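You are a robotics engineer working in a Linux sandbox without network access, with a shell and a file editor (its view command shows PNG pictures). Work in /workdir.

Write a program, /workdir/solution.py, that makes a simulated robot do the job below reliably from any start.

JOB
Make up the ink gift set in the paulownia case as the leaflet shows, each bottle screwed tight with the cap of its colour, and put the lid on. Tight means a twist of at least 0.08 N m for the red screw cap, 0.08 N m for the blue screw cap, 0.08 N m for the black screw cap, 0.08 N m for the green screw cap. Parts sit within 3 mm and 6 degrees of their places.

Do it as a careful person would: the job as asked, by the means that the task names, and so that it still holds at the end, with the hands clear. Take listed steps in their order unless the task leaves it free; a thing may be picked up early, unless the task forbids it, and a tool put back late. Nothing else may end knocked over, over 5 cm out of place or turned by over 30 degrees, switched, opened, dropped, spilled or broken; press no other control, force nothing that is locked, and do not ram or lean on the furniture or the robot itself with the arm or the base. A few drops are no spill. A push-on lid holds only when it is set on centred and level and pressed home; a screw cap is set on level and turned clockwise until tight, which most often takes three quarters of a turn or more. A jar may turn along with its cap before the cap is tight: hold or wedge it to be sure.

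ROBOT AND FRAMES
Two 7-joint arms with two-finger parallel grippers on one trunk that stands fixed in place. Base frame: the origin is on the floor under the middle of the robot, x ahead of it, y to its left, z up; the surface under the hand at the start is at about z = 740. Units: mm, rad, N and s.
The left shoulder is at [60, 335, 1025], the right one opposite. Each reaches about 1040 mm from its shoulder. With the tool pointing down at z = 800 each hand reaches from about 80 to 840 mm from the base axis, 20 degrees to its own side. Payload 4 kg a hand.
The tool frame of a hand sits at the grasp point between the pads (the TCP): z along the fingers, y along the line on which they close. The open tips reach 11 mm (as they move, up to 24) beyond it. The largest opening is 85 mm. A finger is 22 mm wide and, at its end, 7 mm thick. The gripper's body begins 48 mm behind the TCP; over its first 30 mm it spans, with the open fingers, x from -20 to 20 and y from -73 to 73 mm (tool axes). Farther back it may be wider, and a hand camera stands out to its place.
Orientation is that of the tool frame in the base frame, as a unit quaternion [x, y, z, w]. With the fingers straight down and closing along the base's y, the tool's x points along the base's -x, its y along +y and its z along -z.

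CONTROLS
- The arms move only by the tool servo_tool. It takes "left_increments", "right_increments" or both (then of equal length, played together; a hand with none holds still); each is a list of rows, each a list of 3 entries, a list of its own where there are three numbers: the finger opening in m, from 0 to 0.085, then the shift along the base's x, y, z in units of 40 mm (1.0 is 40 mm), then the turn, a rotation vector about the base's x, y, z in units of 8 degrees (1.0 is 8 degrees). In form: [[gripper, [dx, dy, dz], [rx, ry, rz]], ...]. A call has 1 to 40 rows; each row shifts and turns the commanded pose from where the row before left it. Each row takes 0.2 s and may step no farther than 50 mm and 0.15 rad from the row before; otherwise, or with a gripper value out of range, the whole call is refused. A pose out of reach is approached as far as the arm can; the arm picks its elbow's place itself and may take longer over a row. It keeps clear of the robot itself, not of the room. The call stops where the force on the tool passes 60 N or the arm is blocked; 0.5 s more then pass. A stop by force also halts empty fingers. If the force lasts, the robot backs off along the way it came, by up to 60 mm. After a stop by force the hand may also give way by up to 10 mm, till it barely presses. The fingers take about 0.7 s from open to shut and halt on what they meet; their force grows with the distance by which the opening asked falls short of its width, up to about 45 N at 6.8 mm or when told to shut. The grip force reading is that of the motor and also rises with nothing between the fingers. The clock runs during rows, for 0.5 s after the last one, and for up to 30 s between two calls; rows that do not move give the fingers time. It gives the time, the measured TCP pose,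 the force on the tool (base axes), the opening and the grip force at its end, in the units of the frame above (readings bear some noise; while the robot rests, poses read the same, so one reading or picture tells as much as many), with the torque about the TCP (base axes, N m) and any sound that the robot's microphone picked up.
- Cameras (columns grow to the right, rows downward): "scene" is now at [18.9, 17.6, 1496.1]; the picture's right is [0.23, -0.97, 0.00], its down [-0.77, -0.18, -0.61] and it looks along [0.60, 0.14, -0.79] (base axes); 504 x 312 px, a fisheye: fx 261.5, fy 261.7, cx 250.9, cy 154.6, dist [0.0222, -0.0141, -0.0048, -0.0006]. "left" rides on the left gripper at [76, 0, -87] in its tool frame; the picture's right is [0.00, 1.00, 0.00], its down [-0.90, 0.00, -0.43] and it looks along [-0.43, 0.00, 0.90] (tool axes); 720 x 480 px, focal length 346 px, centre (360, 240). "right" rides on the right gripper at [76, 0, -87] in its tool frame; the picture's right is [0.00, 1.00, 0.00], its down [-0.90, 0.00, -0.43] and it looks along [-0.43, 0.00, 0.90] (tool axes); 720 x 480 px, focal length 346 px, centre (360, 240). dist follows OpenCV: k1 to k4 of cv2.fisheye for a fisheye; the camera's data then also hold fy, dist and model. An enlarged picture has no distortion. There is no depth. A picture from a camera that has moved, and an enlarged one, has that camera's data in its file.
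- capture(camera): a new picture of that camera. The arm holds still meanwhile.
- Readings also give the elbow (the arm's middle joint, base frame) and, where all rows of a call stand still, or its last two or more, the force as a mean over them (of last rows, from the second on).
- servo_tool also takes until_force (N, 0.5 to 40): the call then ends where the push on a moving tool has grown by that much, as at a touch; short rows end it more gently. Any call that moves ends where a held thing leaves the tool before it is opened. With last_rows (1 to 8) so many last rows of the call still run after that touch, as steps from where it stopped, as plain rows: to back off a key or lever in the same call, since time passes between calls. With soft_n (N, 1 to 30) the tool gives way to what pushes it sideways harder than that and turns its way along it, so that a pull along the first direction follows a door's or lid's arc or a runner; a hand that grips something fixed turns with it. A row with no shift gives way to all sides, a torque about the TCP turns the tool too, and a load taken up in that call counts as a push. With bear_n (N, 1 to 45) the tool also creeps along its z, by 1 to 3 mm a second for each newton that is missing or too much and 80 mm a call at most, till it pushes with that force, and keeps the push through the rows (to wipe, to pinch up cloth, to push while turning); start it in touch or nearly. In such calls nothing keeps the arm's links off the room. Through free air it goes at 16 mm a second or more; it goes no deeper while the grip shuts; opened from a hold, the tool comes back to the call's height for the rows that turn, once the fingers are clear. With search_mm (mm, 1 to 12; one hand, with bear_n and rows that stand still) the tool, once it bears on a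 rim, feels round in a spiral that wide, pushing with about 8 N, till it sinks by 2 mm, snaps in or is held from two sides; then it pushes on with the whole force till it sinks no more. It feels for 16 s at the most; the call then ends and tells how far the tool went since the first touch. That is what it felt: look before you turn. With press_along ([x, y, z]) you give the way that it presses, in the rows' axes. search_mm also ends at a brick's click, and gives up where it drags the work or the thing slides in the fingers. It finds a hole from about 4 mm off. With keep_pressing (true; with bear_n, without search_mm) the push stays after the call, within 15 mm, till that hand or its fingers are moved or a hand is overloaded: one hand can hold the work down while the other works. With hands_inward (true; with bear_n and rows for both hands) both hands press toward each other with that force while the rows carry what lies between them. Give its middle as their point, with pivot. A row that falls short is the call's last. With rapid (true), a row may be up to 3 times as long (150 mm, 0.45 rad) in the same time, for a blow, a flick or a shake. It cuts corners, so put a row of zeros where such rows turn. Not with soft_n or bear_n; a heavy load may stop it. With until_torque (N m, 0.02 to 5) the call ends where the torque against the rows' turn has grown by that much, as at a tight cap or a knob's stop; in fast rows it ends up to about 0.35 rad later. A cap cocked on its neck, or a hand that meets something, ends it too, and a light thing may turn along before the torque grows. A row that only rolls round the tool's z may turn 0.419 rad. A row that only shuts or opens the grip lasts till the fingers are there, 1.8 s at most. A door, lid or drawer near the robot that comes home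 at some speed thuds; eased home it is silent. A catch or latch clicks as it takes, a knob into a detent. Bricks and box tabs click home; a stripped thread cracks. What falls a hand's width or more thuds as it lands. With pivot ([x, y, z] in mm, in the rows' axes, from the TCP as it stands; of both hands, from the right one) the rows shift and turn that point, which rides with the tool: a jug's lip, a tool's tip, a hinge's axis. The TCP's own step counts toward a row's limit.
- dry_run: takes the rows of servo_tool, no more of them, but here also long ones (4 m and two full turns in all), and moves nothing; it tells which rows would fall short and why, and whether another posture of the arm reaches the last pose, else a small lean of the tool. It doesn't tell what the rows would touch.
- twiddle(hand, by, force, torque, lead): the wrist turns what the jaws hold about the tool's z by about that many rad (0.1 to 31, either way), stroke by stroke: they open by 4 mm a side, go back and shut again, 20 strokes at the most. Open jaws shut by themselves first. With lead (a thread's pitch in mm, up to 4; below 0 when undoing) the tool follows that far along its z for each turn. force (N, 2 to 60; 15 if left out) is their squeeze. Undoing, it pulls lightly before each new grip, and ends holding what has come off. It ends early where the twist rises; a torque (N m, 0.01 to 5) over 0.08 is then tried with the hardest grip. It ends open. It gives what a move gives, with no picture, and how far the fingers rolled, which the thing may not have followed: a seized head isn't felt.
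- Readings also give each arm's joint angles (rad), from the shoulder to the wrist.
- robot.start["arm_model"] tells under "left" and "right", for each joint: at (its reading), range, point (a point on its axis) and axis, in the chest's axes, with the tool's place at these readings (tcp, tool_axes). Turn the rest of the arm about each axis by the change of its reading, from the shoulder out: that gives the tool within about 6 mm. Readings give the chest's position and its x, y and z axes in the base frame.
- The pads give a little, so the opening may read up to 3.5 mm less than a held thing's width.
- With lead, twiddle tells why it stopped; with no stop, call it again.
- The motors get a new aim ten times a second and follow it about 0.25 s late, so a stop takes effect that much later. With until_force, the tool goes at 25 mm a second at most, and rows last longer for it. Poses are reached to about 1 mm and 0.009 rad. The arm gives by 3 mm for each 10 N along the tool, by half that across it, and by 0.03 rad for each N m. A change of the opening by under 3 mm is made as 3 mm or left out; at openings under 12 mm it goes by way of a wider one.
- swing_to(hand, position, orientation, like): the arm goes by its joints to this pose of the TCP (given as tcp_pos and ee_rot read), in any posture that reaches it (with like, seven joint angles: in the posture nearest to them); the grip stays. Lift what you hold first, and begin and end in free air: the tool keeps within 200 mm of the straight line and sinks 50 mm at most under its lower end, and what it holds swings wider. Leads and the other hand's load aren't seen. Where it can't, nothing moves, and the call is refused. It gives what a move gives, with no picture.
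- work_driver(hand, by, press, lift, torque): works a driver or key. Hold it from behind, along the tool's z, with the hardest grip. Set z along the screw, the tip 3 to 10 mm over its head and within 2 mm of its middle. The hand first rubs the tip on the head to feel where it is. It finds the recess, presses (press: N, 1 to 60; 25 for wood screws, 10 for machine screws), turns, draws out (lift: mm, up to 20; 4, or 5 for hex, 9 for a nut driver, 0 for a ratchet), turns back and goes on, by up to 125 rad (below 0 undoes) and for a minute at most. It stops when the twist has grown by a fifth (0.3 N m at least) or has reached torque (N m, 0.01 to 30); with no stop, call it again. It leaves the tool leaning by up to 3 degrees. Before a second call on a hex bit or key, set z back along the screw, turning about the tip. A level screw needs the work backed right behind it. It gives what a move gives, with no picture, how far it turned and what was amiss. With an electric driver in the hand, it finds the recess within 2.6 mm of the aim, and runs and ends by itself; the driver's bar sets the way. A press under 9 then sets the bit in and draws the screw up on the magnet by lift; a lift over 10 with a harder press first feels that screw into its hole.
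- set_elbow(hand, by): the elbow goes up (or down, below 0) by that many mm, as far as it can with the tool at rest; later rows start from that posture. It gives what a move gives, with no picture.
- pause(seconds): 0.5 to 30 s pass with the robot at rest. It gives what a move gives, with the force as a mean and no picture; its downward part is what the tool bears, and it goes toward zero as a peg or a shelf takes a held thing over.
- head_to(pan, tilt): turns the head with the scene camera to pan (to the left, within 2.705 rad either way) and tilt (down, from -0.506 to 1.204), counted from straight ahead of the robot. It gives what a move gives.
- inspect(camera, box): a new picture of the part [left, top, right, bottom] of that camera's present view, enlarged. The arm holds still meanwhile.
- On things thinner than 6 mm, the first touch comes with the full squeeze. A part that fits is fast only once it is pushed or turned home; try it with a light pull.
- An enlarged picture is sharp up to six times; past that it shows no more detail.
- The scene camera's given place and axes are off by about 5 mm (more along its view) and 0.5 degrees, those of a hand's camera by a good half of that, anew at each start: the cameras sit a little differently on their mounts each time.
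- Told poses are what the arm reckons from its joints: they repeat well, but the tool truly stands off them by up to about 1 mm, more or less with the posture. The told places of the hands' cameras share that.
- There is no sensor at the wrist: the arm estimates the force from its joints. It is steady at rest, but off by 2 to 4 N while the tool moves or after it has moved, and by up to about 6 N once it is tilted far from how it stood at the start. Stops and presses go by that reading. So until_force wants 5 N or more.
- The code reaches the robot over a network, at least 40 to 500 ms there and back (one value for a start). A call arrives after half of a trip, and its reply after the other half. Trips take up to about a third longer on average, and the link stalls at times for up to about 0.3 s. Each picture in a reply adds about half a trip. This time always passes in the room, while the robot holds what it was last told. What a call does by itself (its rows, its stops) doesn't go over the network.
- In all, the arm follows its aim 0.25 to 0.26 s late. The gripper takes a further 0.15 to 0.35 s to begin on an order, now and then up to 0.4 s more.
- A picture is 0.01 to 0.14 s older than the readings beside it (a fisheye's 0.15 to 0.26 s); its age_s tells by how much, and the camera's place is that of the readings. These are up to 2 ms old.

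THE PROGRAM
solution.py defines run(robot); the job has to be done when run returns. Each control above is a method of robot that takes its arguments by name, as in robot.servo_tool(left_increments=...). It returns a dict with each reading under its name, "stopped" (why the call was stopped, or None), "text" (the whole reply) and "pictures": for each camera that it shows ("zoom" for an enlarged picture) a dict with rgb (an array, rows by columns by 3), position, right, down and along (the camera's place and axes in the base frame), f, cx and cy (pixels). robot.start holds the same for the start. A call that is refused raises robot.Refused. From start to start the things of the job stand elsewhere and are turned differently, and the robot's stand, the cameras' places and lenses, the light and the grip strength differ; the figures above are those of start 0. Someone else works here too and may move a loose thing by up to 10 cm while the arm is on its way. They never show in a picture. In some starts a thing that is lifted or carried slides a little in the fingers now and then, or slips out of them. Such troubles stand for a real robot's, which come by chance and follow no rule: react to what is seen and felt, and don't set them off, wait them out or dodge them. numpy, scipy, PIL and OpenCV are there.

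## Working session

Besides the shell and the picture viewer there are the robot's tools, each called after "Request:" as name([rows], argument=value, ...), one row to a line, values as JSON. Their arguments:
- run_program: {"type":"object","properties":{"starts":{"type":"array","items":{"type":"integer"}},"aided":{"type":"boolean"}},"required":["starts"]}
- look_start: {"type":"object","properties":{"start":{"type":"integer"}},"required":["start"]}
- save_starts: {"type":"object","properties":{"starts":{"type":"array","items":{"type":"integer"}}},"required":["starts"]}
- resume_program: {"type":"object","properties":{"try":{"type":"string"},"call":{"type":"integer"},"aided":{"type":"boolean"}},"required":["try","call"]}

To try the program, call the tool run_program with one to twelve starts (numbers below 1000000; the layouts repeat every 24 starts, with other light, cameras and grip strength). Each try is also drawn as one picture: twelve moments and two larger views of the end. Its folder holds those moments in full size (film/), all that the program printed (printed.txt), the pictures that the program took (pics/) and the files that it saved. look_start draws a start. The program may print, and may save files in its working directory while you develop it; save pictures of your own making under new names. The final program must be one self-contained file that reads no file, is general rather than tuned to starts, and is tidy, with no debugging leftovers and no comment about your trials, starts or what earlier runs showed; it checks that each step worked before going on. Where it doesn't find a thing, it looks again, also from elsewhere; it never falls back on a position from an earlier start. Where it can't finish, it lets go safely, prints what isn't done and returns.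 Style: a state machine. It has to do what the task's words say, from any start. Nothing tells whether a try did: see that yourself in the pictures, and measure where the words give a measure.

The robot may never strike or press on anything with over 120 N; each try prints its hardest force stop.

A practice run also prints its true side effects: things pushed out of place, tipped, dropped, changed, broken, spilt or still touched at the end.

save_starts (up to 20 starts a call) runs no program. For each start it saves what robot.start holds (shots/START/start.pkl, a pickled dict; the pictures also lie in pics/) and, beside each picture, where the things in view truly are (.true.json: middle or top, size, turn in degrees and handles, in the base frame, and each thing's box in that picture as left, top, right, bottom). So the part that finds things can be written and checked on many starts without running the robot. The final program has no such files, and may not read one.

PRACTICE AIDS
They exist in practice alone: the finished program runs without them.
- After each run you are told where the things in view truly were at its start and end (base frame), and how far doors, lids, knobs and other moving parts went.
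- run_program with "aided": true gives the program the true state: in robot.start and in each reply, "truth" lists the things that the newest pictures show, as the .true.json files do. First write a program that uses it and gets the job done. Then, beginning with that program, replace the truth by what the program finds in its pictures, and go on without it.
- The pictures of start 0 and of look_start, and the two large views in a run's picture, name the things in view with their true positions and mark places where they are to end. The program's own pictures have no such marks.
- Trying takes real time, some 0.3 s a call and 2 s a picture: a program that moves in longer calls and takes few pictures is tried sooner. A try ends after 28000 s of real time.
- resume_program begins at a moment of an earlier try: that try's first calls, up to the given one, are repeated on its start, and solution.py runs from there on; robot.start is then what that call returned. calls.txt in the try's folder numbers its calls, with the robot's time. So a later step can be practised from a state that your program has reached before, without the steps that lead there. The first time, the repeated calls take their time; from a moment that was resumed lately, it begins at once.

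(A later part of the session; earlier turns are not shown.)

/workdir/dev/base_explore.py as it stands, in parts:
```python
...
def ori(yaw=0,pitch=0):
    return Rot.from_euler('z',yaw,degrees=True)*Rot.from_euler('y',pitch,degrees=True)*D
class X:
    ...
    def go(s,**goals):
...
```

View /workdir/view/a.png

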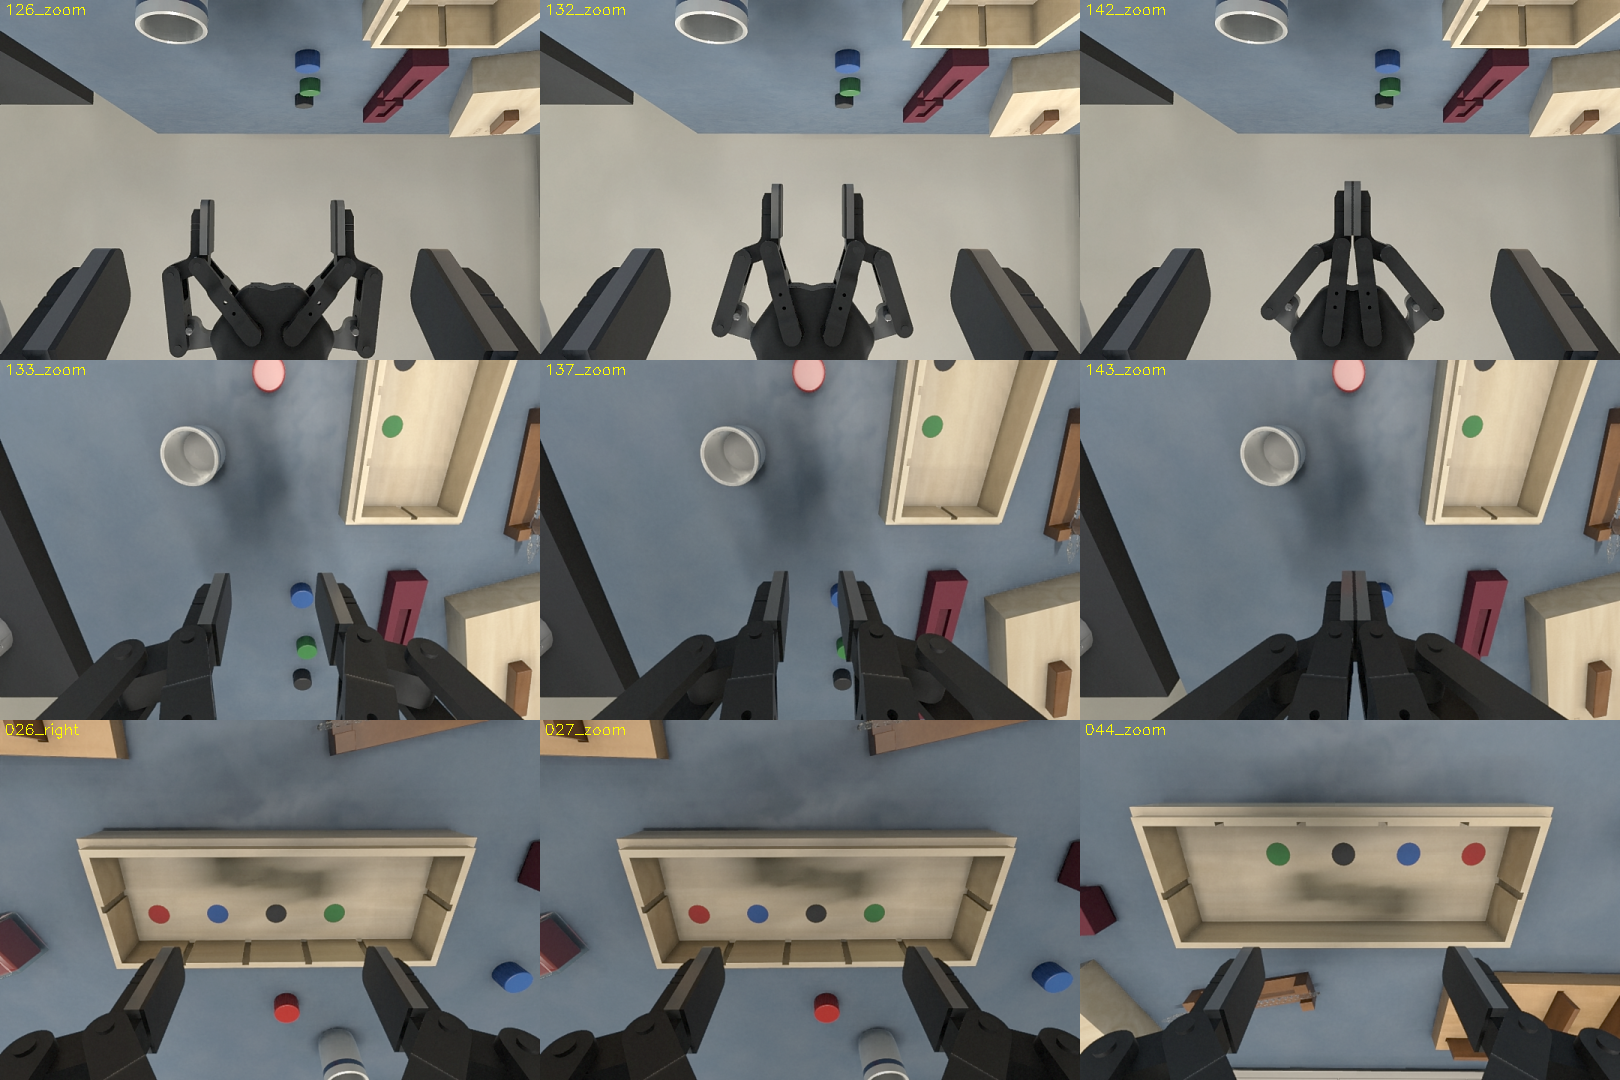

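View /workdir/view/b.png

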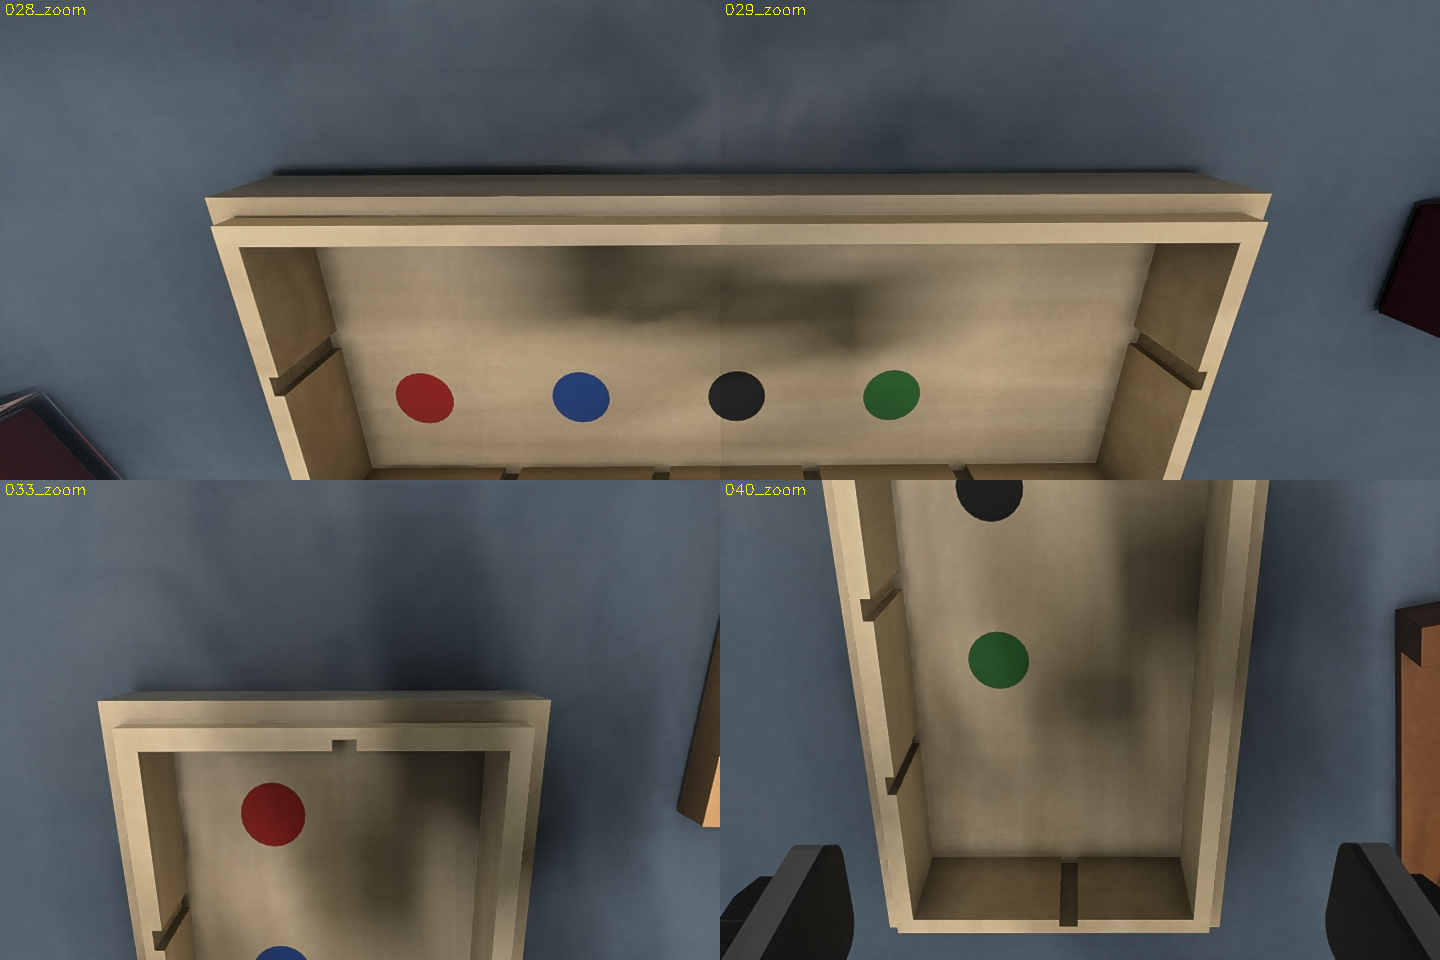

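```bash
cd /workdir; grep -n -A3 "dict_keys" runs/004_start1/printed.txt | cut -c1-400; grep -B3 "dict_keys" runs/004_start1/printed.txt | cut -c1-200;  grep "dict_keys" runs/006_start1/printed.txt | cut -c1-900; mkdir -p src; cat > src/10_geometry.py <<'E'
import itertools

import cv2
import numpy as np
from scipy import ndimage, optimize
from scipy.spatial import cKDTree
from scipy.spatial.transform import Rotation

UP = np.array([0.0, 0.0, 1.0])
DEG = np.pi / 180


# ---------------------------------------------------------------- geometry

def frame(position=(0, 0, 0), rotvec=(0, 0, 0)):
    """A 4 x 4 pose from a position and a rotation vector."""
    pose = np.eye(4)
    pose[:3, :3] = Rotation.from_rotvec(rotvec).as_matrix()
    pose[:3, 3] = position
    return pose


def upright(x, y, z, yaw=0.0):
    return frame((x, y, z), (0, 0, yaw))


def inverse(pose):
    out = np.eye(4)
    out[:3, :3] = pose[:3, :3].T
    out[:3, 3] = -pose[:3, :3].T @ pose[:3, 3]
    return out


def carry(pose, points):
    """Points given in the frame `pose`, expressed in its parent frame."""
    return np.asarray(points, float) @ pose[:3, :3].T + pose[:3, 3]


def shifted(pose, shift):
    return frame(shift) @ pose


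def turned(pose, rotvec, about):
    """The pose turned by a rotation vector (parent axes) about a point."""
    return frame(about) @ frame(rotvec=rotvec) @ frame(-np.asarray(about, float)) @ pose


def rotvec_of(pose):
    return Rotation.from_matrix(pose[:3, :3]).as_rotvec()


def yaw_of(pose):
    return np.arctan2(pose[1, 0] - pose[0, 1], pose[0, 0] + pose[1, 1])


def tilt_of(pose):
    return np.arccos(np.clip(pose[2, 2], -1, 1))


def wrap(angle, period=2 * np.pi):
    return (angle + period / 2) % period - period / 2


def norm(vectors):
    return np.linalg.norm(vectors, axis=-1)


def unit(vectors):
    return vectors / np.maximum(norm(vectors), 1e-9)[..., None]


def grid(*axes):
    """All combinations of the given values, one to a row."""
    return np.stack(np.meshgrid(*axes, indexing="ij"), -1).reshape(-1, len(axes))


def spread(reach, step):
    """Values from -reach to reach that include zero."""
    count = int(np.ceil(reach / step))
    return np.linspace(-reach, reach, 2 * count + 1)


class Shape:
    """A rigid thing: boxes and upright cylinders that fill it, and points on its edges."""

    def __init__(self):
        self.boxes, self.cylinders, self.flanks = [], [], []
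        self.points, self.tangents = np.zeros((0, 3)), np.zeros((0, 3))

    def _add(self, points, tangents):
        self.points = np.vstack([self.points, points])
        self.tangents = np.vstack([self.tangents, np.broadcast_to(tangents, points.shape)])
        return self

    def line(self, start, end, count):
        start, end = np.array(start, float), np.array(end, float)
        along = (np.arange(count)[:, None] + 0.5) / count
        return self._add(start + along * (end - start), unit(end - start))

    def rectangle(self, xs, ys, z, counts):
        for y in ys:
            self.line((xs[0], y, z), (xs[1], y, z), counts[0])
        for x in xs:
            self.line((x, ys[0], z), (x, ys[1], z), counts[1])
        return self

    def posts(self, xs, ys, zs, count):
        for x, y in itertools.product(xs, ys):
            self.line((x, y, zs[0]), (x, y, zs[1]), count)
        return self

    def ring(self, radius, z, count, x=0.0, y=0.0):
        angle = np.arange(count) * 2 * np.pi / count
        cos, sin, zero = np.cos(angle), np.sin(angle), np.zeros(count)
        return self._add(np.c_[x + radius * cos, y + radius * sin, zero + z], np.c_[-sin, cos, zero])

    def box(self, xs, ys, zs, counts=None):
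        """A solid box; with counts, also its twelve edges."""
        self.boxes.append(np.sort(np.array([xs, ys, zs], float)).T)
        if counts:
            for z in zs:
                self.rectangle(xs, ys, z, counts)
            self.posts(xs, ys, zs, counts[2])
        return self

    def cylinder(self, radius, zs, count=0):
        """A solid cylinder on the z axis; with count, also the outline of its flanks."""
        self.cylinders.append((radius, *zs))
        if count:
            self.flanks.append((radius, np.linspace(*zs, 2 * count + 1)[1::2]))
        return self

    def edges(self, eye):
        """Edge points and their tangents that the shape itself doesn't hide from the eye."""
        points, tangents = [self.points], [self.tangents]
        for radius, heights in self.flanks:
            half = np.arccos(min(1.0, radius / max(norm(eye[:2]), 1e-6)))
            for angle in np.arctan2(eye[1], eye[0]) + np.array([-half, half]):
                points.append(grid([radius * np.cos(angle)], [radius * np.sin(angle)], heights))
                tangents.append(np.tile(UP, (len(heights), 1)))
        points, tangents = np.vstack(points), np.vstack(tangents)
        seen = ~self.hides(points, eye, -0.05)
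        return points[seen], tangents[seen]

    def hides(self, points, eye, margin):
        """Which lines of sight from the eye to the points cross the shape grown by margin."""
        ray = eye - points
        ray = np.where(np.abs(ray) < 1e-9, 1e-9, ray)
        hidden = np.zeros(len(points), bool)
        for low, high in self.boxes:
            a, b = (low - margin - points) / ray, (high + margin - points) / ray
            enter, leave = np.minimum(a, b).max(1), np.maximum(a, b).min(1)
            hidden |= np.maximum(enter, 0) < np.minimum(leave, 1)
        for radius, low, high in self.cylinders:
            a, b = ((z - points[:, 2]) / ray[:, 2] for z in (low - margin, high + margin))
            square = (ray[:, :2] ** 2).sum(1)
            middle = -(points[:, :2] * ray[:, :2]).sum(1) / square
            room = middle ** 2 - ((points[:, :2] ** 2).sum(1) - (radius + margin) ** 2) / square
            half = np.sqrt(np.maximum(room, 0))
            enter = np.maximum(np.minimum(a, b), middle - half)
            leave = np.minimum(np.maximum(a, b), middle + half)
            hidden |= np.maximum(enter, 0) < np.minimum(leave, 1)
        return hidden

    def distance(self, points):
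        """The signed distance of points from the shape."""
        excess = [np.maximum(low - points, points - high) for low, high in self.boxes]
        excess += [np.stack([norm(points[..., :2]) - radius,
                             np.maximum(low - points[..., 2], points[..., 2] - high)], -1)
                   for radius, low, high in self.cylinders]
        return np.min([norm(np.maximum(e, 0)) + np.minimum(e.max(-1), 0) for e in excess], 0)

    def corners(self):
        """The corners of the box around the shape."""
        ends = np.vstack(self.boxes + [[(-r, -r, low), (r, r, high)] for r, low, high in self.cylinders])
        return grid(*zip(ends.min(0), ends.max(0)))


E
cat > dev/v0.py <<'E'
# first version of View, for measuring
exec(open('/workdir/src/10_geometry.py').read())
import json,glob
def load(f):
    p=json.load(open(f[:-4]+'.json')); p['rgb']=cv2.imread(f)[:,:,::-1]; return p
class View:
    def __init__(s,p,fix=np.eye(4)):
        s.rgb=np.ascontiguousarray(p['rgb']); s.f=p['f']; s.c=np.array([p['cx'],p['cy']])-0.5
        s.told=np.eye(4); s.told[:3,:3]=Rotation.from_matrix(np.c_[p['right'],p['down'],p['along']]).as_matrix(); s.told[:3,3]=p['position']
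        s.pose=s.told@fix; s.img=cv2.GaussianBlur(s.rgb.astype('f'),(0,0),0.6)
    def project(s,P,pose=None):
        q=carry(inverse(s.pose if pose is None else pose),P); return s.c+s.f*q[...,:2]/q[...,2:]
    def on_level(s,uv,z):
        uv=np.array(uv,float); d=np.concatenate([(uv-s.c)/s.f,np.ones(uv.shape[:-1]+(1,))],-1)@s.pose[:3,:3].T
        return s.pose[:3,3]+d*((z-s.pose[2,3])/d[...,2:])
    def sample(s,uv): return cv2.remap(s.img,uv[...,0].astype('f'),uv[...,1].astype('f'),cv2.INTER_CUBIC,borderMode=cv2.BORDER_REPLICATE)
def measure(v,P,T,R):
    uv=v.project(P); t=unit(v.project(P+T*0.1)-uv); n=t[:,::-1]*[1,-1]
    ss=np.arange(-R-1,R+1.01,0.5)
    pr=np.mean([v.sample(uv[:,None]+ss[None,:,None]*n[:,None]+k*t[:,None]) for k in (-2,-1,0,1,2)],0)
    g=norm(pr[:,2:]-pr[:,:-2]); s=ss[1:-1]
    pk=(g[:,1:-1]>=g[:,2:])&(g[:,1:-1]>=g[:,:-2])&(g[:,1:-1]>5)
    sc=np.where(pk,np.sqrt(g[:,1:-1])*np.exp(-(s[1:-1]/R)**2),0); i=sc.argmax(1)+1; a=np.arange(len(P))
    off=s[i]+0.25*(g[a,i-1]-g[a,i+1])/np.minimum(g[a,i-1]-2*g[a,i]+g[a,i+1],-1e-6)
    ok=(sc.max(1)>0)&(uv>4).all(1)&(uv<np.array(v.rgb.shape[1::-1])-5).all(1)
    return uv+off[:,None]*n,n,ok
def draw(v,pts,k=2,gamma=0.8):
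    im=cv2.resize((255*(v.rgb[:,:,::-1]/255.)**gamma).astype(np.uint8),None,fx=k,fy=k,interpolation=cv2.INTER_CUBIC)
    for u in v.project(pts): cv2.circle(im,tuple(int(round(((x+.5)*k-.5)*16)) for x in u),16,(0,255,255),-1,cv2.LINE_AA,4)
    return im
MOUNT=np.eye(4); a=np.radians(25.5); MOUNT[:3,:3]=np.c_[[0,1,0],[-np.cos(a),0,-np.sin(a)],[-np.sin(a),0,np.cos(a)]]; MOUNT[:3,3]=[76.5,0,-86.7]
def grip(o):
    s=Shape()
    for sg in (-1,1):
        s.box((-12,12),(sg*o/2,sg*(o/2+15)),(-30,24-13*(o/85)**2.3)); s.box((-20,20),(sg*o/2*0.5,sg*75),(-100,-18))
    return s
E
cat > dev/fitcase.py <<'E'
exec(open('/workdir/dev/v0.py').read())
fs=sorted(glob.glob('runs/006_start1/pics/*.png'))[3:]
fs=[f for f in fs if int(f.split('/')[-1][:3])<100]
V=[View(load(f)) for f in fs]; H=[0 if int(f.split('/')[-1][:3])<53 else 1 for f in fs]
# dots by colour for a first guess
obs=[]
for v,h in zip(V,H):
    if v.f>400: continue
    im=v.rgb.astype('f')+1; wood=(im[...,0]>im[...,2]*1.15)&(im[...,1]>im[...,0]*.8)&(im[...,1]<im[...,0])
    holes=ndimage.binary_fill_holes(wood)&~wood; L,n=ndimage.label(holes)
    for i in range(1,n+1):
        m=L==i
        if m.sum()<100 or m.sum()>1500: continue
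        c=np.median(im[m],0); k=0 if c[0]>1.8*c[1] else 1 if c[2]>1.8*c[0] else 3 if c[1]>1.5*c[0] else 2 if c.max()<80 else None
        uv=np.array(ndimage.center_of_mass(m))[::-1]
        if k is not None and norm(v.on_level(uv,746)[:2]-[545,52-49*k])<15: obs.append((v,h,k,uv))
print(len(obs))
def fix(x,h): return frame(x[6*h:6*h+3],x[6*h+3:6*h+6]*DEG)
def res(x): return np.concatenate([v.project(x[12+3*k:15+3*k],v.told@fix(x,h))-uv for v,h,k,uv in obs])
x=optimize.least_squares(res,np.r_[np.zeros(12),np.ravel([[545,52-49*k,746] for k in range(4)])],loss='soft_l1').x
np.set_printoptions(precision=2,suppress=True,linewidth=160); print(x[:12]); print(x[12:].reshape(4,3),res(x).std())
names='ox oy h1 lx ly h2 ix iy fz dx pitch dr gx gw gd sw sd'.split()
d0=dict(ox=52,oy=130,h1=30,lx=47,ly=125,h2=38,ix=42,iy=120,fz=6,dx=-20,pitch=49,dr=9,gx=4.5,gw=2.8,gd=2.5,sw=2.8,sd=2.5)
def case(ox,oy,h1,lx,ly,h2,ix,iy,fz,dx,pitch,dr,gx,gw,gd,sw,sd):
    s=Shape(); pm=lambda a:(-a,a)
    s.rectangle(pm(ox),pm(oy),h1,(16,40)).posts(pm(ox),pm(oy),(0,h1),5).rectangle(pm(lx),pm(ly),h2,(16,40)).rectangle(pm(ix),pm(iy),h2,(16,40)).rectangle(pm(ox),pm(oy),0,(8,20))
    for k in range(4): s.ring(dr,fz,24,dx,(2-k)*pitch)
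    for sg in (-1,1):
        s.box((sg*ix,sg*lx),pm(ly),(0,h2)).box(pm(lx),(sg*iy,sg*ly),(0,h2)).box((sg*ix,sg*ox),pm(oy),(0,h1)).box(pm(ox),(sg*iy,sg*oy),(0,h1))
        s.posts((gx-gw,gx+gw),(sg*iy,),(fz+5,h2),6); s.line((gx-1,sg*(iy+gd),h2),(gx+1,sg*(iy+gd),h2),2)
    for k in (-1.5,-.5,.5,1.5):
        s.posts((-ix,),(k*pitch-sw,k*pitch+sw),(fz+5,h2),6); s.line((-ix-sd,k*pitch-1,h2),(-ix-sd,k*pitch+1,h2),2)
    return s
c=x[18:21]; x=np.r_[x[:12],c[0]+20,c[1],740,0,[d0[n] for n in names],0,0]
F0=[v.f for v in V]
G=np.cumsum([0]+[norm(a.told[:3,3]-b.told[:3,3])>5 for a,b in zip(V,V[1:])]); nx=len(x)
x=np.r_[x,np.zeros(6*(G[-1]+1))]
def setup(x):
    for v,h,f,g in zip(V,H,F0,G):
        e=x[nx+6*g:nx+6*g+6]; v.pose=shifted(turned(v.told@fix(x,h),e[3:]*DEG,v.told[:3,3]),e[:3]); v.f=f*(1+x[nx-2+h]/100)
    return upright(*x[12:15],x[15]*DEG),case(*x[16:nx-2])
for R in (8,6,4,3,2,1.5):
    T,s=setup(x); M=[]
    for v in V:
        P=carry(T,s.points); eye=v.pose[:3,3]; tool=v.told@inverse(MOUNT)
        vis=~s.hides(s.points,carry(inverse(T),eye),-.05)&~grip(85).hides(carry(inverse(tool),P),carry(inverse(tool),eye),3)
        m,n,ok=measure(v,P,s.tangents@T[:3,:3].T,R); ok&=vis; M.append((ok,m[ok],n[ok]))
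    def res(x):
        T,s=setup(x); P=carry(T,s.points)
        return np.concatenate([((v.project(P[ok])-m)*n).sum(1) for v,(ok,m,n) in zip(V,M)]+[(x[nx:].reshape(-1,6)/[.5,.5,.5,.06,.06,.06]).ravel()*.3]*10)
    x=optimize.least_squares(res,x,loss='soft_l1',f_scale=R/6,max_nfev=6).x
    r=res(x); print(R,len(r),np.median(np.abs(r)))
print(x[:12],x[12:16],x[nx-2:nx]); print(dict(zip(names,np.round(x[16:nx-2],2).tolist()))); print(x[nx:].reshape(-1,6))
np.save('dev/fix1.npy',x[:12])
E
time python3 dev/fitcase.py
```

```text
44:taken dict_keys(['stopped', 'text', 'taken', 'truth', 'pictures'])
45-3.33 times; it has an f, cx and cy of its own
46-{'position': array([  27.1,   -0. , 1505.1]), 'right': array([ 2.e-04, -1.e+00,  0.e+00]), 'down': array([-7.175e-01, -1.000e-04, -6.966e-01]), 'along': array([ 6.966e-01,  1.000e-04, -7.175e-01]), 'f': 871.5, 'cx': 217.4, 'cy': 431.8, 'age_s': 0.215} (504, 504, 3)
47-clock: 8.2
chest position: [-0.1, -0.0, 1024.7]
chest axes: [[1.0, 0.0, 0.0], [0.0, 1.0, 0.0], [0.0, 0.0, 1.0]]
head pan, tilt: [0.0, 0.799]
taken dict_keys(['stopped', 'text', 'taken', 'truth', 'pictures'])
dict_keys(['stopped', 'text', 'clock', 'left_tcp_pos', 'left_ee_rot', 'left_ft_force', 'left_wrist_torque', 'left_opening', 'left_grasp_force', 'left_joint angles', 'left_elbow', 'right_tcp_pos', 'right_ee_rot', 'right_ft_force', 'right_wrist_torque', 'right_opening', 'right_grasp_force', 'right_joint angles', 'right_elbow', "right joints allow a turn about the tool's z of", 'chest position', 'chest axes', 'head pan, tilt', 'stopped in row 18 (right hand)', 'truth', 'pictures'])
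122
[ -1.8   13.59 -33.82  -0.01   0.18   0.07   0.6   14.87 -27.37  -0.18  -0.24  -0.16]
[[533.94  47.61 781.31]
 [534.05  -1.34 781.29]
 [534.21 -50.3  781.26]
 [534.32 -99.35 781.31]] 0.38621301057378515
8 15284 1.8429665147949237
6 14846 1.2392513757707975
4 13309 0.7684969718553775
3 12409 0.49068581768074115
2 11783 0.314779462490847
1.5 11261 0.24680154489950512
[ -3.27  15.83 -31.84   0.32   0.42   0.12   0.34  11.89 -33.92  -0.97  -0.19   0.12] [554.22 -50.37 755.96   0.02] [-0.97  2.6 ]
{'ox': 53.0, 'oy': 125.57, 'h1': 12.64, 'lx': 47.27, 'ly': 120.37, 'h2': 25.55, 'ix': 41.53, 'iy': 120.37, 'fz': 0.79, 'dx': -18.69, 'pitch': 47.39, 'dr': 6.09, 'gx': 63.4, 'gw': 0.41, 'gd': -0.01, 'sw': 2.42, 'sd': 5.87}
[[  0.89   0.45   0.19   0.01   0.01   0.04]
 [  0.49  -2.29  -5.13  -0.09   0.01  -0.  ]
 [ -0.76   0.21  -0.05   0.04   0.03   0.02]
 [  1.58   0.26   0.55   0.01   0.04  -0.03]
 [ -0.21  -0.19   0.4   -0.    -0.05   0.04]
 [  0.12   0.19  -0.28   0.02  -0.01  -0.54]
 [ -0.48   1.35   0.78   0.01   0.02   0.  ]
 [ -2.33  -0.2   -1.47  -0.    -0.37   0.  ]
 [ -0.35   0.24   0.29   0.01  -0.54   0.01]
 [ -0.57  -0.49   3.07   0.04  -0.02  -0.28]
 [  1.83   5.83 -13.13   0.12  -0.01   0.05]
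 [  3.83  -0.19   2.93   0.02   0.01   0.09]
 [  1.76  -1.66  -5.09  -0.05  -0.03   0.02]
 [  2.16   0.49  -0.15   0.07  -0.01   0.89]
 [ -0.83  -0.47   0.41   0.01  -0.01  -0.  ]
 [ -2.64   3.71  -5.47   0.17   0.02  -0.01]
 [  0.45  -0.43   0.16  -0.01  -0.03  -0.03]
 [ -0.4   -0.06   1.17   0.03  -0.4   -0.03]]
real	0m24.352s
user	0m28.636s
sys	0m0.532s
```

```bash
cd /workdir; python3 - <<'E'
s=open('dev/fitcase.py').read()
s=s.replace("-uv for v,h,k,uv in obs])","-uv for v,h,k,uv in obs]+[x[[0,1,2,6,7,8]]/1.5,x[14::3]-746])")
s=s.replace("return upright(*x[12:15],x[15]*DEG)","return upright(*x[12:14],740,x[15]*DEG)")
s=s.replace("*.3]*10)","*.3]*10+[(x[16:nx-2]-[d0[n] for n in names])*R/4,x[nx-2:nx]*(R-1.4)*3]*10)")
s+="""
T,s=setup(x); ims=[]
for i in (18,23,30,34):
    v=V[i]; ims.append(draw(v,carry(T,s.edges(carry(inverse(T),v.pose[:3,3]))[0]),1))
cv2.imwrite('view/a.png',np.vstack([np.hstack(ims[:2]),np.hstack(ims[2:])]))
"""
open('dev/fitcase.py','w').write(s)
E
time python3 dev/fitcase.py
```

```text
122
[-1.57 -1.36 -1.98  0.04  0.12  0.15  0.62 -0.02  4.44 -0.13 -0.26 -0.1 ]
[[534.12  47.62 746.12]
 [534.16  -1.32 746.09]
 [534.25 -50.28 746.06]
 [534.29 -99.33 746.11]] 0.45429449445856335
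8 19890 1.1306644027498285
6 20439 0.6474592825921966
4 20461 0.43289043118646675
3 19336 0.4291678406298238
2 18879 0.401388861238955
1.5 18430 0.38069567829369866
[-1.77 -0.12 -2.62  0.26  0.19  0.22  0.64 -0.3   3.59 -0.2  -0.31  0.27] [552.86 -50.39 740.    -0.1 ] [-0.02  0.  ]
{'ox': 49.05, 'oy': 130.12, 'h1': 29.18, 'lx': 44.11, 'ly': 125.34, 'h2': 37.36, 'ix': 44.58, 'iy': 120.04, 'fz': 6.54, 'dx': -18.74, 'pitch': 49.02, 'dr': 8.85, 'gx': 4.58, 'gw': 0.01, 'gd': 2.42, 'sw': 2.89, 'sd': 1.41}
[[ 0.03  0.   -0.65  0.03  0.04  0.05]
 [ 0.    0.22  0.27 -0.02  0.06  0.1 ]
 [-0.    0.13 -0.02  0.07  0.01 -0.01]
 [ 0.2   0.08  0.31  0.14 -0.05  0.17]
 [-1.5   0.11  0.44  0.06 -0.39 -0.1 ]
 [ 0.24  0.8   0.74  0.06 -0.03  0.02]
 [ 0.08  0.25  0.54  0.12  0.05  0.03]
 [-0.31 -0.04  0.04  0.1  -0.01  0.08]
 [ 1.01 -0.02 -0.21  0.77 -0.43 -0.57]
 [ 0.19 -0.04 -0.44 -0.11  0.08  0.03]
 [ 0.02 -0.08  0.02 -0.06  0.02  0.03]
 [ 0.25 -0.11  0.14 -0.05  0.15  0.04]
 [ 0.04 -0.03  0.16 -0.05  0.1  -0.05]
 [ 0.31 -0.18 -0.03 -0.15  0.18  0.03]
 [ 0.13 -0.39  0.67 -0.09  0.07 -0.01]
 [-0.1  -0.37  0.34 -0.06  0.15  0.02]
 [-0.06 -0.1   0.13 -0.07  0.05 -0.13]
 [ 0.77 -0.12 -0.06 -0.11  0.02 -0.04]]
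real	0m14.099s
user	0m15.986s
sys	0m0.544s
```

```bash
cd /workdir; cat > /tmp/t.py <<'E'
exec(open('/workdir/dev/v0.py').read())
np.set_printoptions(precision=2,suppress=True,linewidth=160)
F=frame([-1.57,-1.36,-1.98],np.array([0.04,0.12,0.15])*DEG)
v=View(load('runs/006_start1/pics/033_zoom.png'),F)
for z in (769,770,772): print(z,v.on_level([(98.5,221),(550,221)],z).ravel())
for z in (776,778): print(z,v.on_level([(114,248),(533,247),(138,272),(511,271),(332,260),(357,271)],z)[:,:2].ravel())
v=View(load('runs/006_start1/pics/028_zoom.png'),F);w=View(load('runs/006_start1/pics/029_zoom.png'),F)
for z in (769,770,772): print(z,v.on_level([(205.5,198)],z),w.on_level([(551,194)],z))
for z in (776,778): print(z,v.on_level([(211,226),(239,247)],z).ravel(),w.on_level([(548,222),(520,243)],z).ravel())
E
python3 /tmp/t.py
```

```text
769 [498.64  79.19 769.   602.21  78.74 769.  ]
770 [498.98  79.27 770.   601.95  78.82 770.  ]
772 [499.68  79.45 772.   601.42  79.   772.  ]
776 [503.59  74.12 597.18  73.9  508.2   68.9  592.72  68.72 552.16  71.31 557.78  68.89]
778 [504.25  74.36 596.69  74.15 508.81  69.21 592.29  69.03 552.23  71.59 557.78  69.2 ]
769 [[601.87  78.94 769.  ]] [[ 601.28 -180.55  769.  ]]
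770 [[602.08  78.21 770.  ]] [[ 601.5  -179.75  770.  ]]
772 [[602.5   76.76 772.  ]] [[ 601.93 -178.13  772.  ]]
776 [596.77  74.67 776.   591.64  69.62 776.  ] [ 596.13 -176.44  776.    591.02 -171.35  776.  ]
778 [597.27  73.2  778.   592.2   68.22 778.  ] [ 596.64 -174.81  778.    591.59 -169.78  778.  ]
```

```bash
cd /workdir; sed -i 's/dx=-20,/dx=-16,/; s/c\[0\]+20/c[0]+16/; s/h1=30,/h1=29.5,/; s/h2=38,/h2=37,/' dev/fitcase.py; python3 dev/fitcase.py | tail -28
```

```text
 [534.25 -50.28 746.06]
 [534.29 -99.33 746.11]] 0.45429449445856335
8 20977 0.2544837760994797
6 20978 0.24570907471858
4 20921 0.23515595495702254
3 20856 0.23112605512141338
2 20613 0.22302848100663536
1.5 20446 0.21872790902851671
[-2.37 -1.6  -1.55  0.06  0.29  0.19  0.88 -0.58  4.87 -0.16 -0.36  0.14] [ 550.13  -50.19 -214.75   -0.04] [-0. -0.]
{'ox': 51.96, 'oy': 130.18, 'h1': 28.45, 'lx': 47.12, 'ly': 125.15, 'h2': 36.41, 'ix': 41.99, 'iy': 120.11, 'fz': 5.47, 'dx': -15.96, 'pitch': 48.99, 'dr': 8.89, 'gx': 4.51, 'gw': 2.75, 'gd': 2.49, 'sw': 2.78, 'sd': 2.51}
[[ 0.02  0.17 -0.35  0.03  0.01  0.04]
 [-0.21  0.46  0.01 -0.01 -0.02  0.05]
 [ 0.01  0.25 -0.3   0.08  0.    0.06]
 [-0.03  0.35 -0.15  0.07 -0.03  0.04]
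 [ 0.14  0.13 -0.19 -0.05  0.09 -0.16]
 [ 0.14  0.2  -0.11 -0.02 -0.03  0.  ]
 [-0.04  0.57 -0.07 -0.06 -0.02  0.04]
 [-0.11  0.46 -0.04 -0.03 -0.05  0.04]
 [ 0.31  0.45  1.51  0.05  0.62 -0.19]
 [-0.13 -0.01 -0.35 -0.03  0.   -0.05]
 [-0.05 -0.21 -0.53  0.04  0.01  0.02]
 [-0.55 -0.36  0.26 -0.01 -0.05 -0.02]
 [-0.39 -0.04 -0.23 -0.01 -0.02  0.03]
 [-0.24 -0.4   0.1   0.01 -0.02 -0.01]
 [ 0.07 -0.8   0.11  0.13 -0.02  0.02]
 [-0.35 -0.64 -0.54  0.2  -0.04  0.06]
 [ 0.2  -0.26  0.33  0.03  0.03 -0.03]
 [ 0.69 -0.52  1.39  0.01  0.36  0.03]]
```

```bash
cd /workdir; cat dev/base_explore.py > solution.py; cat >> solution.py <<'E'
def run(robot):
    import pickle
    x=X(robot); h='right'; out={}
    x.go(left=([400,450,1050],D),right=([540,-60,850],ori(-90)))
    def step(d,a):
        r=robot.servo_tool(right_increments=[[0.085,list(np.array(d)/40),list(np.array(a)/8)]])
        return list(d)+list(a)+r[h+'_tcp_pos']+r[h+'_ee_rot']+r[h+'_joint angles']+r[h+'_ft_force']+r[h+'_wrist_torque']
    for name,d,a in (('x',(.15,0,0),(0,0,0)),('y',(0,.15,0),(0,0,0)),('z',(0,0,-.15),(0,0,0)),('rz',(0,0,0),(0,0,.08)),('rx',(0,0,0),(.08,0,0))):
        out[name]=[step(np.array(d)*s,np.array(a)*s) for s in [1]*25+[-1]*25]
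    pickle.dump(out,open('steps.pkl','wb'))
E
```

```text
(no output)
```

Request:
run_program(starts=[2], aided=true)

```text
start 2: the program ran to its end; ended at 234 s after 251 calls; force stops 0; side effects: none; picture: runs/007_start2/film.png
truly, at the start (base frame, mm): long divider middle [683.0, 353.0, 763.0], turned -82.0 degrees; short divider middle [627.0, 436.0, 763.0], turned 8.0 degrees; short divider middle [635.0, 376.0, 763.0], turned 8.0 degrees; short divider middle [644.0, 317.0, 763.0], turned 8.0 degrees; short divider middle [652.0, 257.0, 763.0], turned 8.0 degrees; square red ink bottle middle [420.0, -70.0, 765.0], turned 100.0 degrees; square blue ink bottle middle [422.0, 357.0, 765.0], turned 86.0 degrees; square black ink bottle middle [513.0, 544.0, 765.0], turned -130.0 degrees; square green ink bottle middle [525.0, 421.0, 765.0], turned -3.0 degrees; porcelain rinse cup middle [748.0, -45.0, 764.0], turned 109.0 degrees; flocked pen bed middle [432.0, -192.0, 752.0], turned 165.0 degrees; gift glass pen middle [696.0, 86.0, 757.0], turned -96.0 degrees; paulownia case lid middle [770.0, -347.0, 766.0], turned -16.0 degrees; red screw cap middle [381.0, -363.0, 748.0], turned -21.0 degrees; blue screw cap middle [599.0, -121.0, 748.0], turned -126.0 degrees; black screw cap middle [423.0, -273.0, 748.0], turned 47.0 degrees
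truly, at the end (base frame, mm): long divider middle [683.0, 353.0, 763.0], turned -82.0 degrees; short divider middle [627.0, 436.0, 763.0], turned 8.0 degrees; short divider middle [635.0, 376.0, 763.0], turned 8.0 degrees; short divider middle [644.0, 317.0, 763.0], turned 8.0 degrees; short divider middle [652.0, 257.0, 763.0], turned 8.0 degrees; square red ink bottle middle [420.0, -70.0, 765.0], turned 100.0 degrees; square blue ink bottle middle [422.0, 357.0, 765.0], turned 86.0 degrees; square black ink bottle middle [513.0, 544.0, 765.0], turned -130.0 degrees; square green ink bottle middle [525.0, 421.0, 765.0], turned -3.0 degrees; porcelain rinse cup middle [748.0, -45.0, 764.0], turned 109.0 degrees; flocked pen bed middle [432.0, -192.0, 752.0], turned 165.0 degrees; gift glass pen middle [696.0, 86.0, 757.0], turned -96.0 degrees; paulownia case lid middle [770.0, -347.0, 766.0], turned -16.0 degrees; red screw cap middle [381.0, -363.0, 748.0], turned -21.0 degrees; blue screw cap middle [599.0, -121.0, 748.0], turned -126.0 degrees; black screw cap middle [423.0, -273.0, 748.0], turned 47.0 degrees
left None [399.3, 450.1, 1050.3] [-1.335, 0.545, -1.548, 1.674, 0.546, 1.47, 2.871]
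right None [539.7, -60.5, 850.1] [0.403, 0.764, -0.192, 1.393, 0.159, 0.998, 0.941]
```

```bash
cd /workdir; python3 -c "import matplotlib; print(matplotlib.__version__)"; ls runs/007_start2; python3 - <<'E'
import pickle,numpy as np,glob
from scipy.spatial.transform import Rotation as R
np.set_printoptions(precision=1,suppress=True,linewidth=400)
o=pickle.load(open(glob.glob('runs/007_start2/**/steps.pkl',recursive=True)[0],'rb'))
for k,v in o.items():
    v=np.array(v); p=v[:,6:9]-v[0,6:9]; a=np.degrees((R.from_quat(v[:,9:13])*R.from_quat(v[0,9:13]).inv()).as_rotvec()); q=(v[:,13:20]-v[0,13:20])*1000
    print('==',k)
    for i in range(3):
        if np.abs(p[:,i]).max()>.25: print('xyz'[i],' '.join(f'{x:.1f}' for x in p[:,i]))
    for i in range(3):
        if np.abs(a[:,i]).max()>.2: print('r'+'xyz'[i],' '.join(f'{x:.1f}' for x in a[:,i]))
    if k in('x','rz'):
      for i in range(7):
        if np.abs(q[:,i]).max()>2: print('q',i,' '.join(f'{x:.0f}' for x in q[:,i]))
E
```

```text
calls.txt
film
film.png
pics
printed.txt
solution.py
steps.pkl
== x
x 0.0 0.0 0.0 0.0 1.0 0.9 0.9 0.9 0.9 0.9 0.9 0.9 0.9 0.9 0.9 1.9 1.9 1.9 1.9 1.9 1.9 1.9 1.9 1.9 3.1 3.1 2.5 2.5 2.4 2.4 2.4 1.9 1.9 1.9 1.9 1.9 1.5 1.4 1.4 1.4 1.4 1.4 0.5 0.6 0.6 0.6 0.6 0.6 0.6 0.6
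y 0.0 0.0 0.0 0.0 0.4 0.4 0.4 0.4 0.4 0.4 0.4 0.4 0.4 0.4 0.4 0.6 0.6 0.6 0.6 0.6 0.6 0.6 0.6 0.6 0.0 0.2 -0.4 -0.4 -0.4 -0.4 -0.4 0.7 0.5 0.5 0.5 0.5 0.4 0.3 0.3 0.3 0.3 0.3 0.2 0.2 0.2 0.2 0.2 0.2 0.2 0.2
z 0.0 0.0 0.0 0.0 0.0 0.0 0.0 0.0 0.0 0.0 0.0 0.0 0.0 0.0 0.0 0.0 0.0 0.0 0.0 0.0 0.0 0.0 0.0 0.0 0.0 0.0 0.3 0.3 0.3 0.3 0.3 0.5 0.4 0.4 0.4 0.4 0.6 0.1 0.2 0.2 0.2 0.2 0.1 0.2 0.1 0.1 0.1 0.1 0.1 0.1
q 0 0 0 0 0 0 0 0 0 0 0 0 0 0 0 0 0 0 0 0 0 0 0 0 0 -2 -2 -2 -2 -2 -2 -2 0 0 0 0 0 0 0 0 0 0 0 0 0 0 0 0 0 0 0
q 1 0 0 0 0 4 4 4 4 4 4 4 4 4 4 4 6 6 6 6 6 6 6 6 6 7 7 4 4 4 4 4 6 6 6 6 6 4 4 4 4 4 4 2 2 2 2 2 2 2 2
q 3 0 0 0 0 -4 -4 -4 -4 -4 -4 -4 -4 -4 -4 -4 -9 -9 -9 -9 -9 -9 -9 -9 -9 -12 -12 -7 -7 -7 -7 -7 -9 -9 -9 -9 -9 -5 -5 -5 -5 -5 -5 -2 -2 -2 -2 -2 -2 -2 -2
q 5 0 0 0 0 4 4 4 4 4 4 4 4 4 4 4 6 6 6 6 6 6 6 6 6 7 7 6 6 6 6 6 6 6 6 6 6 4 4 4 4 4 4 2 2 2 2 2 2 2 2
q 6 0 0 0 0 0 0 0 0 0 0 0 0 0 0 0 1 0 0 0 0 0 0 1 0 3 3 1 1 1 1 1 0 0 1 0 0 0 0 0 0 0 0 0 0 0 0 0 0 0 0
== y
x 0.0 0.0 0.0 -0.4 -0.3 -0.3 -0.3 -0.3 -0.3 -0.3 -0.3 -0.3 -0.3 -0.3 -0.7 -0.7 -0.6 -0.7 -0.7 -0.7 -0.7 -0.7 -0.7 -0.7 -0.7 -0.7 -0.7 -0.7 -0.7 -0.7 -0.7 -0.7 -0.7 -0.6 -0.7 -0.7 -0.7 -0.1 -0.2 -0.2 -0.2 -0.2 -0.2 -0.2 -0.2 -0.2 -0.2 -0.2 0.1 0.1
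y 0.0 0.0 0.0 1.1 1.0 1.0 1.0 1.0 1.0 1.0 1.0 1.0 1.0 1.0 2.2 2.0 2.0 2.0 2.0 2.0 2.0 2.0 2.0 2.0 2.0 2.0 2.0 2.0 2.0 2.0 2.0 2.0 2.0 2.0 2.0 2.0 2.0 0.9 1.0 1.0 1.0 1.0 1.1 1.0 1.1 1.0 1.0 1.0 -0.2 0.0
== z
z 0.0 0.0 0.0 0.0 0.0 -1.2 -1.1 -1.1 -1.1 -1.1 -1.1 -1.1 -1.1 -1.1 -1.1 -2.2 -2.1 -2.1 -2.1 -2.1 -2.1 -2.1 -2.1 -2.1 -2.1 -2.1 -2.1 -2.1 -2.1 -2.1 -2.1 -2.1 -2.1 -2.1 -2.1 -2.1 -2.1 -1.0 -1.2 -1.2 -1.2 -1.2 -1.2 -1.2 -1.2 -1.2 -1.2 -0.2 -0.2 -0.3
== rz
x 0.0 0.0 0.0 0.1 0.0 0.0 0.0 0.0 0.0 0.1 0.1 0.1 0.1 0.1 0.1 0.1 0.1 0.1 0.1 0.1 0.1 -1.2 -0.4 -0.4 -0.4 -0.4 -0.4 -0.4 -0.4 -0.4 -0.4 -0.4 -0.4 -0.4 -0.4 -0.4 -0.4 -0.3 -0.3 -0.3 -0.4 -0.3 -0.4 -0.3 -0.3 -0.3 -0.3 -0.3 -0.4 -0.3
y 0.0 0.0 0.0 -0.1 0.0 0.0 0.0 0.0 0.0 -0.1 0.0 0.0 0.0 0.0 0.0 0.0 0.0 0.0 0.0 0.0 0.0 -0.7 -0.3 -0.3 -0.3 -0.3 -0.3 -0.3 -0.3 -0.3 -0.3 -0.3 -0.3 -0.3 -0.3 -0.3 -0.3 -0.3 -0.3 -0.3 -0.3 -0.3 -0.3 -0.3 -0.3 -0.3 -0.3 -0.3 -0.2 -0.3
z 0.0 0.0 0.0 0.0 -0.1 0.0 0.0 0.0 0.0 0.1 0.0 0.0 0.0 0.0 0.0 0.1 0.0 0.0 0.0 0.0 0.0 -0.2 -0.3 -0.2 -0.2 -0.2 -0.2 -0.2 -0.2 -0.3 -0.2 -0.2 -0.2 -0.2 -0.2 -0.2 -0.2 -0.1 -0.2 -0.2 -0.2 -0.2 -0.2 -0.1 -0.1 -0.1 -0.2 -0.1 -0.2 -0.1
rz 0.0 0.0 0.0 0.5 0.5 0.5 0.5 0.5 0.5 1.1 1.1 1.1 1.1 1.1 1.1 1.5 1.5 1.5 1.5 1.5 1.5 2.0 2.0 2.0 2.0 2.0 2.0 2.0 2.0 1.5 1.5 1.5 1.5 1.5 1.5 1.5 1.0 1.0 1.0 1.0 1.0 1.0 0.5 0.5 0.5 0.5 0.5 0.5 0.0 0.0
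q 0 0 0 0 0 0 0 0 0 0 -1 -1 -1 -1 -1 -1 -3 -3 -3 -3 -3 -3 -3 -3 -3 -3 -3 -3 -3 -3 -3 -3 -3 -3 -3 -3 -3 -1 -1 -1 -1 -1 -1 0 0 0 0 0 0 0 0
q 1 0 0 0 0 0 0 0 0 0 0 0 0 0 0 0 0 0 0 0 0 0 0 0 0 0 0 0 0 0 0 0 0 0 0 0 0 0 0 0 0 0 0 0 0 0 0 0 0 0 -2
q 2 0 0 0 -1 -1 -1 -1 -1 -1 -3 -3 -3 -3 -3 -3 -7 -7 -7 -7 -7 -7 -8 -8 -8 -8 -8 -8 -8 -8 -7 -7 -7 -7 -7 -7 -7 -3 -3 -3 -3 -3 -3 -1 -1 -1 -1 -1 -1 0 0
q 3 0 0 0 0 0 0 0 0 0 0 0 0 0 0 0 0 0 0 0 0 0 4 2 2 2 2 2 2 2 2 2 2 2 2 2 2 2 2 2 2 2 2 2 2 2 2 2 2 2 2
q 4 0 0 0 3 3 3 3 3 3 5 5 5 5 5 5 7 7 7 7 7 7 9 9 9 9 9 9 9 9 7 7 7 7 7 7 7 5 5 5 5 5 5 3 3 3 3 3 3 2 2
q 5 0 0 0 0 0 0 0 0 0 0 0 0 0 0 0 0 0 0 0 0 0 -2 -2 -2 -2 -2 -2 -2 -2 -2 -2 -2 -2 -2 -2 -2 -2 -2 -2 -2 -2 -2 -2 -2 -2 -2 -2 -2 -2 -2
q 6 0 0 0 7 7 7 7 7 7 14 14 14 14 14 14 21 21 21 21 21 21 28 28 28 28 28 28 28 28 21 21 21 21 21 21 21 14 14 14 14 14 14 7 7 7 7 7 7 -2 -2
== rx
x 0.0 0.0 0.0 -0.2 -0.1 -0.1 -0.1 -0.1 -0.1 -0.1 -0.2 -0.1 -0.1 -0.1 -0.1 -0.1 -0.6 -0.2 -0.2 -0.2 0.0 -0.2 -0.2 -0.2 -0.2 -0.2 -0.2 -0.2 -0.2 -0.2 -0.2 -0.3 -0.3 -0.2 -0.3 -0.3 -0.3 -0.2 -0.3 -0.3 -0.3 -0.3 -0.3 -0.3 -0.2 -0.3 -0.3 -0.3 0.1 -0.1
y 0.0 0.0 0.0 0.4 0.4 0.4 0.4 0.4 0.4 0.4 0.4 0.3 0.3 0.3 0.3 0.3 0.3 0.2 0.2 0.2 -0.1 0.1 0.1 0.2 0.1 0.2 0.1 0.2 0.2 0.1 0.2 0.3 0.2 0.2 0.2 0.2 0.2 0.2 0.3 0.3 0.3 0.3 0.3 0.3 0.3 0.4 0.4 0.4 0.7 0.5
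z 0.0 0.0 0.0 -0.1 0.0 -0.1 0.0 0.0 0.0 0.0 -0.1 0.0 0.0 0.0 0.0 0.0 -0.1 0.1 0.1 0.1 0.0 0.1 0.1 0.1 0.1 0.1 0.1 0.1 0.1 0.1 0.1 0.2 0.1 0.1 0.1 0.1 0.1 0.2 0.1 0.2 0.2 0.2 0.2 0.2 0.2 0.1 0.2 0.2 0.4 0.1
rx 0.0 0.0 0.0 0.5 0.4 0.4 0.4 0.4 0.4 0.4 0.9 0.9 0.9 0.9 0.9 0.9 1.3 1.3 1.3 1.3 1.7 1.7 1.7 1.7 1.7 1.7 1.7 1.7 1.7 1.7 1.7 1.3 1.3 1.3 1.3 1.3 1.3 0.8 0.8 0.8 0.8 0.8 0.8 0.8 0.3 0.3 0.3 0.3 0.2 0.2
ry 0.0 0.0 0.0 0.2 0.1 0.1 0.1 0.1 0.1 0.1 0.2 0.2 0.2 0.2 0.2 0.2 0.2 0.2 0.2 0.2 0.2 0.2 0.2 0.2 0.2 0.2 0.2 0.2 0.2 0.2 0.2 0.2 0.2 0.2 0.2 0.2 0.2 -0.0 -0.0 -0.0 -0.0 -0.0 -0.0 -0.0 -0.2 -0.2 -0.2 -0.2 0.2 0.2Traceback (most recent call last):
  File "<string>", line 1, in <module>
    import matplotlib; print(matplotlib.__version__)
    ^^^^^^^^^^^^^^^^^
ModuleNotFoundError: No module named 'matplotlib'
```

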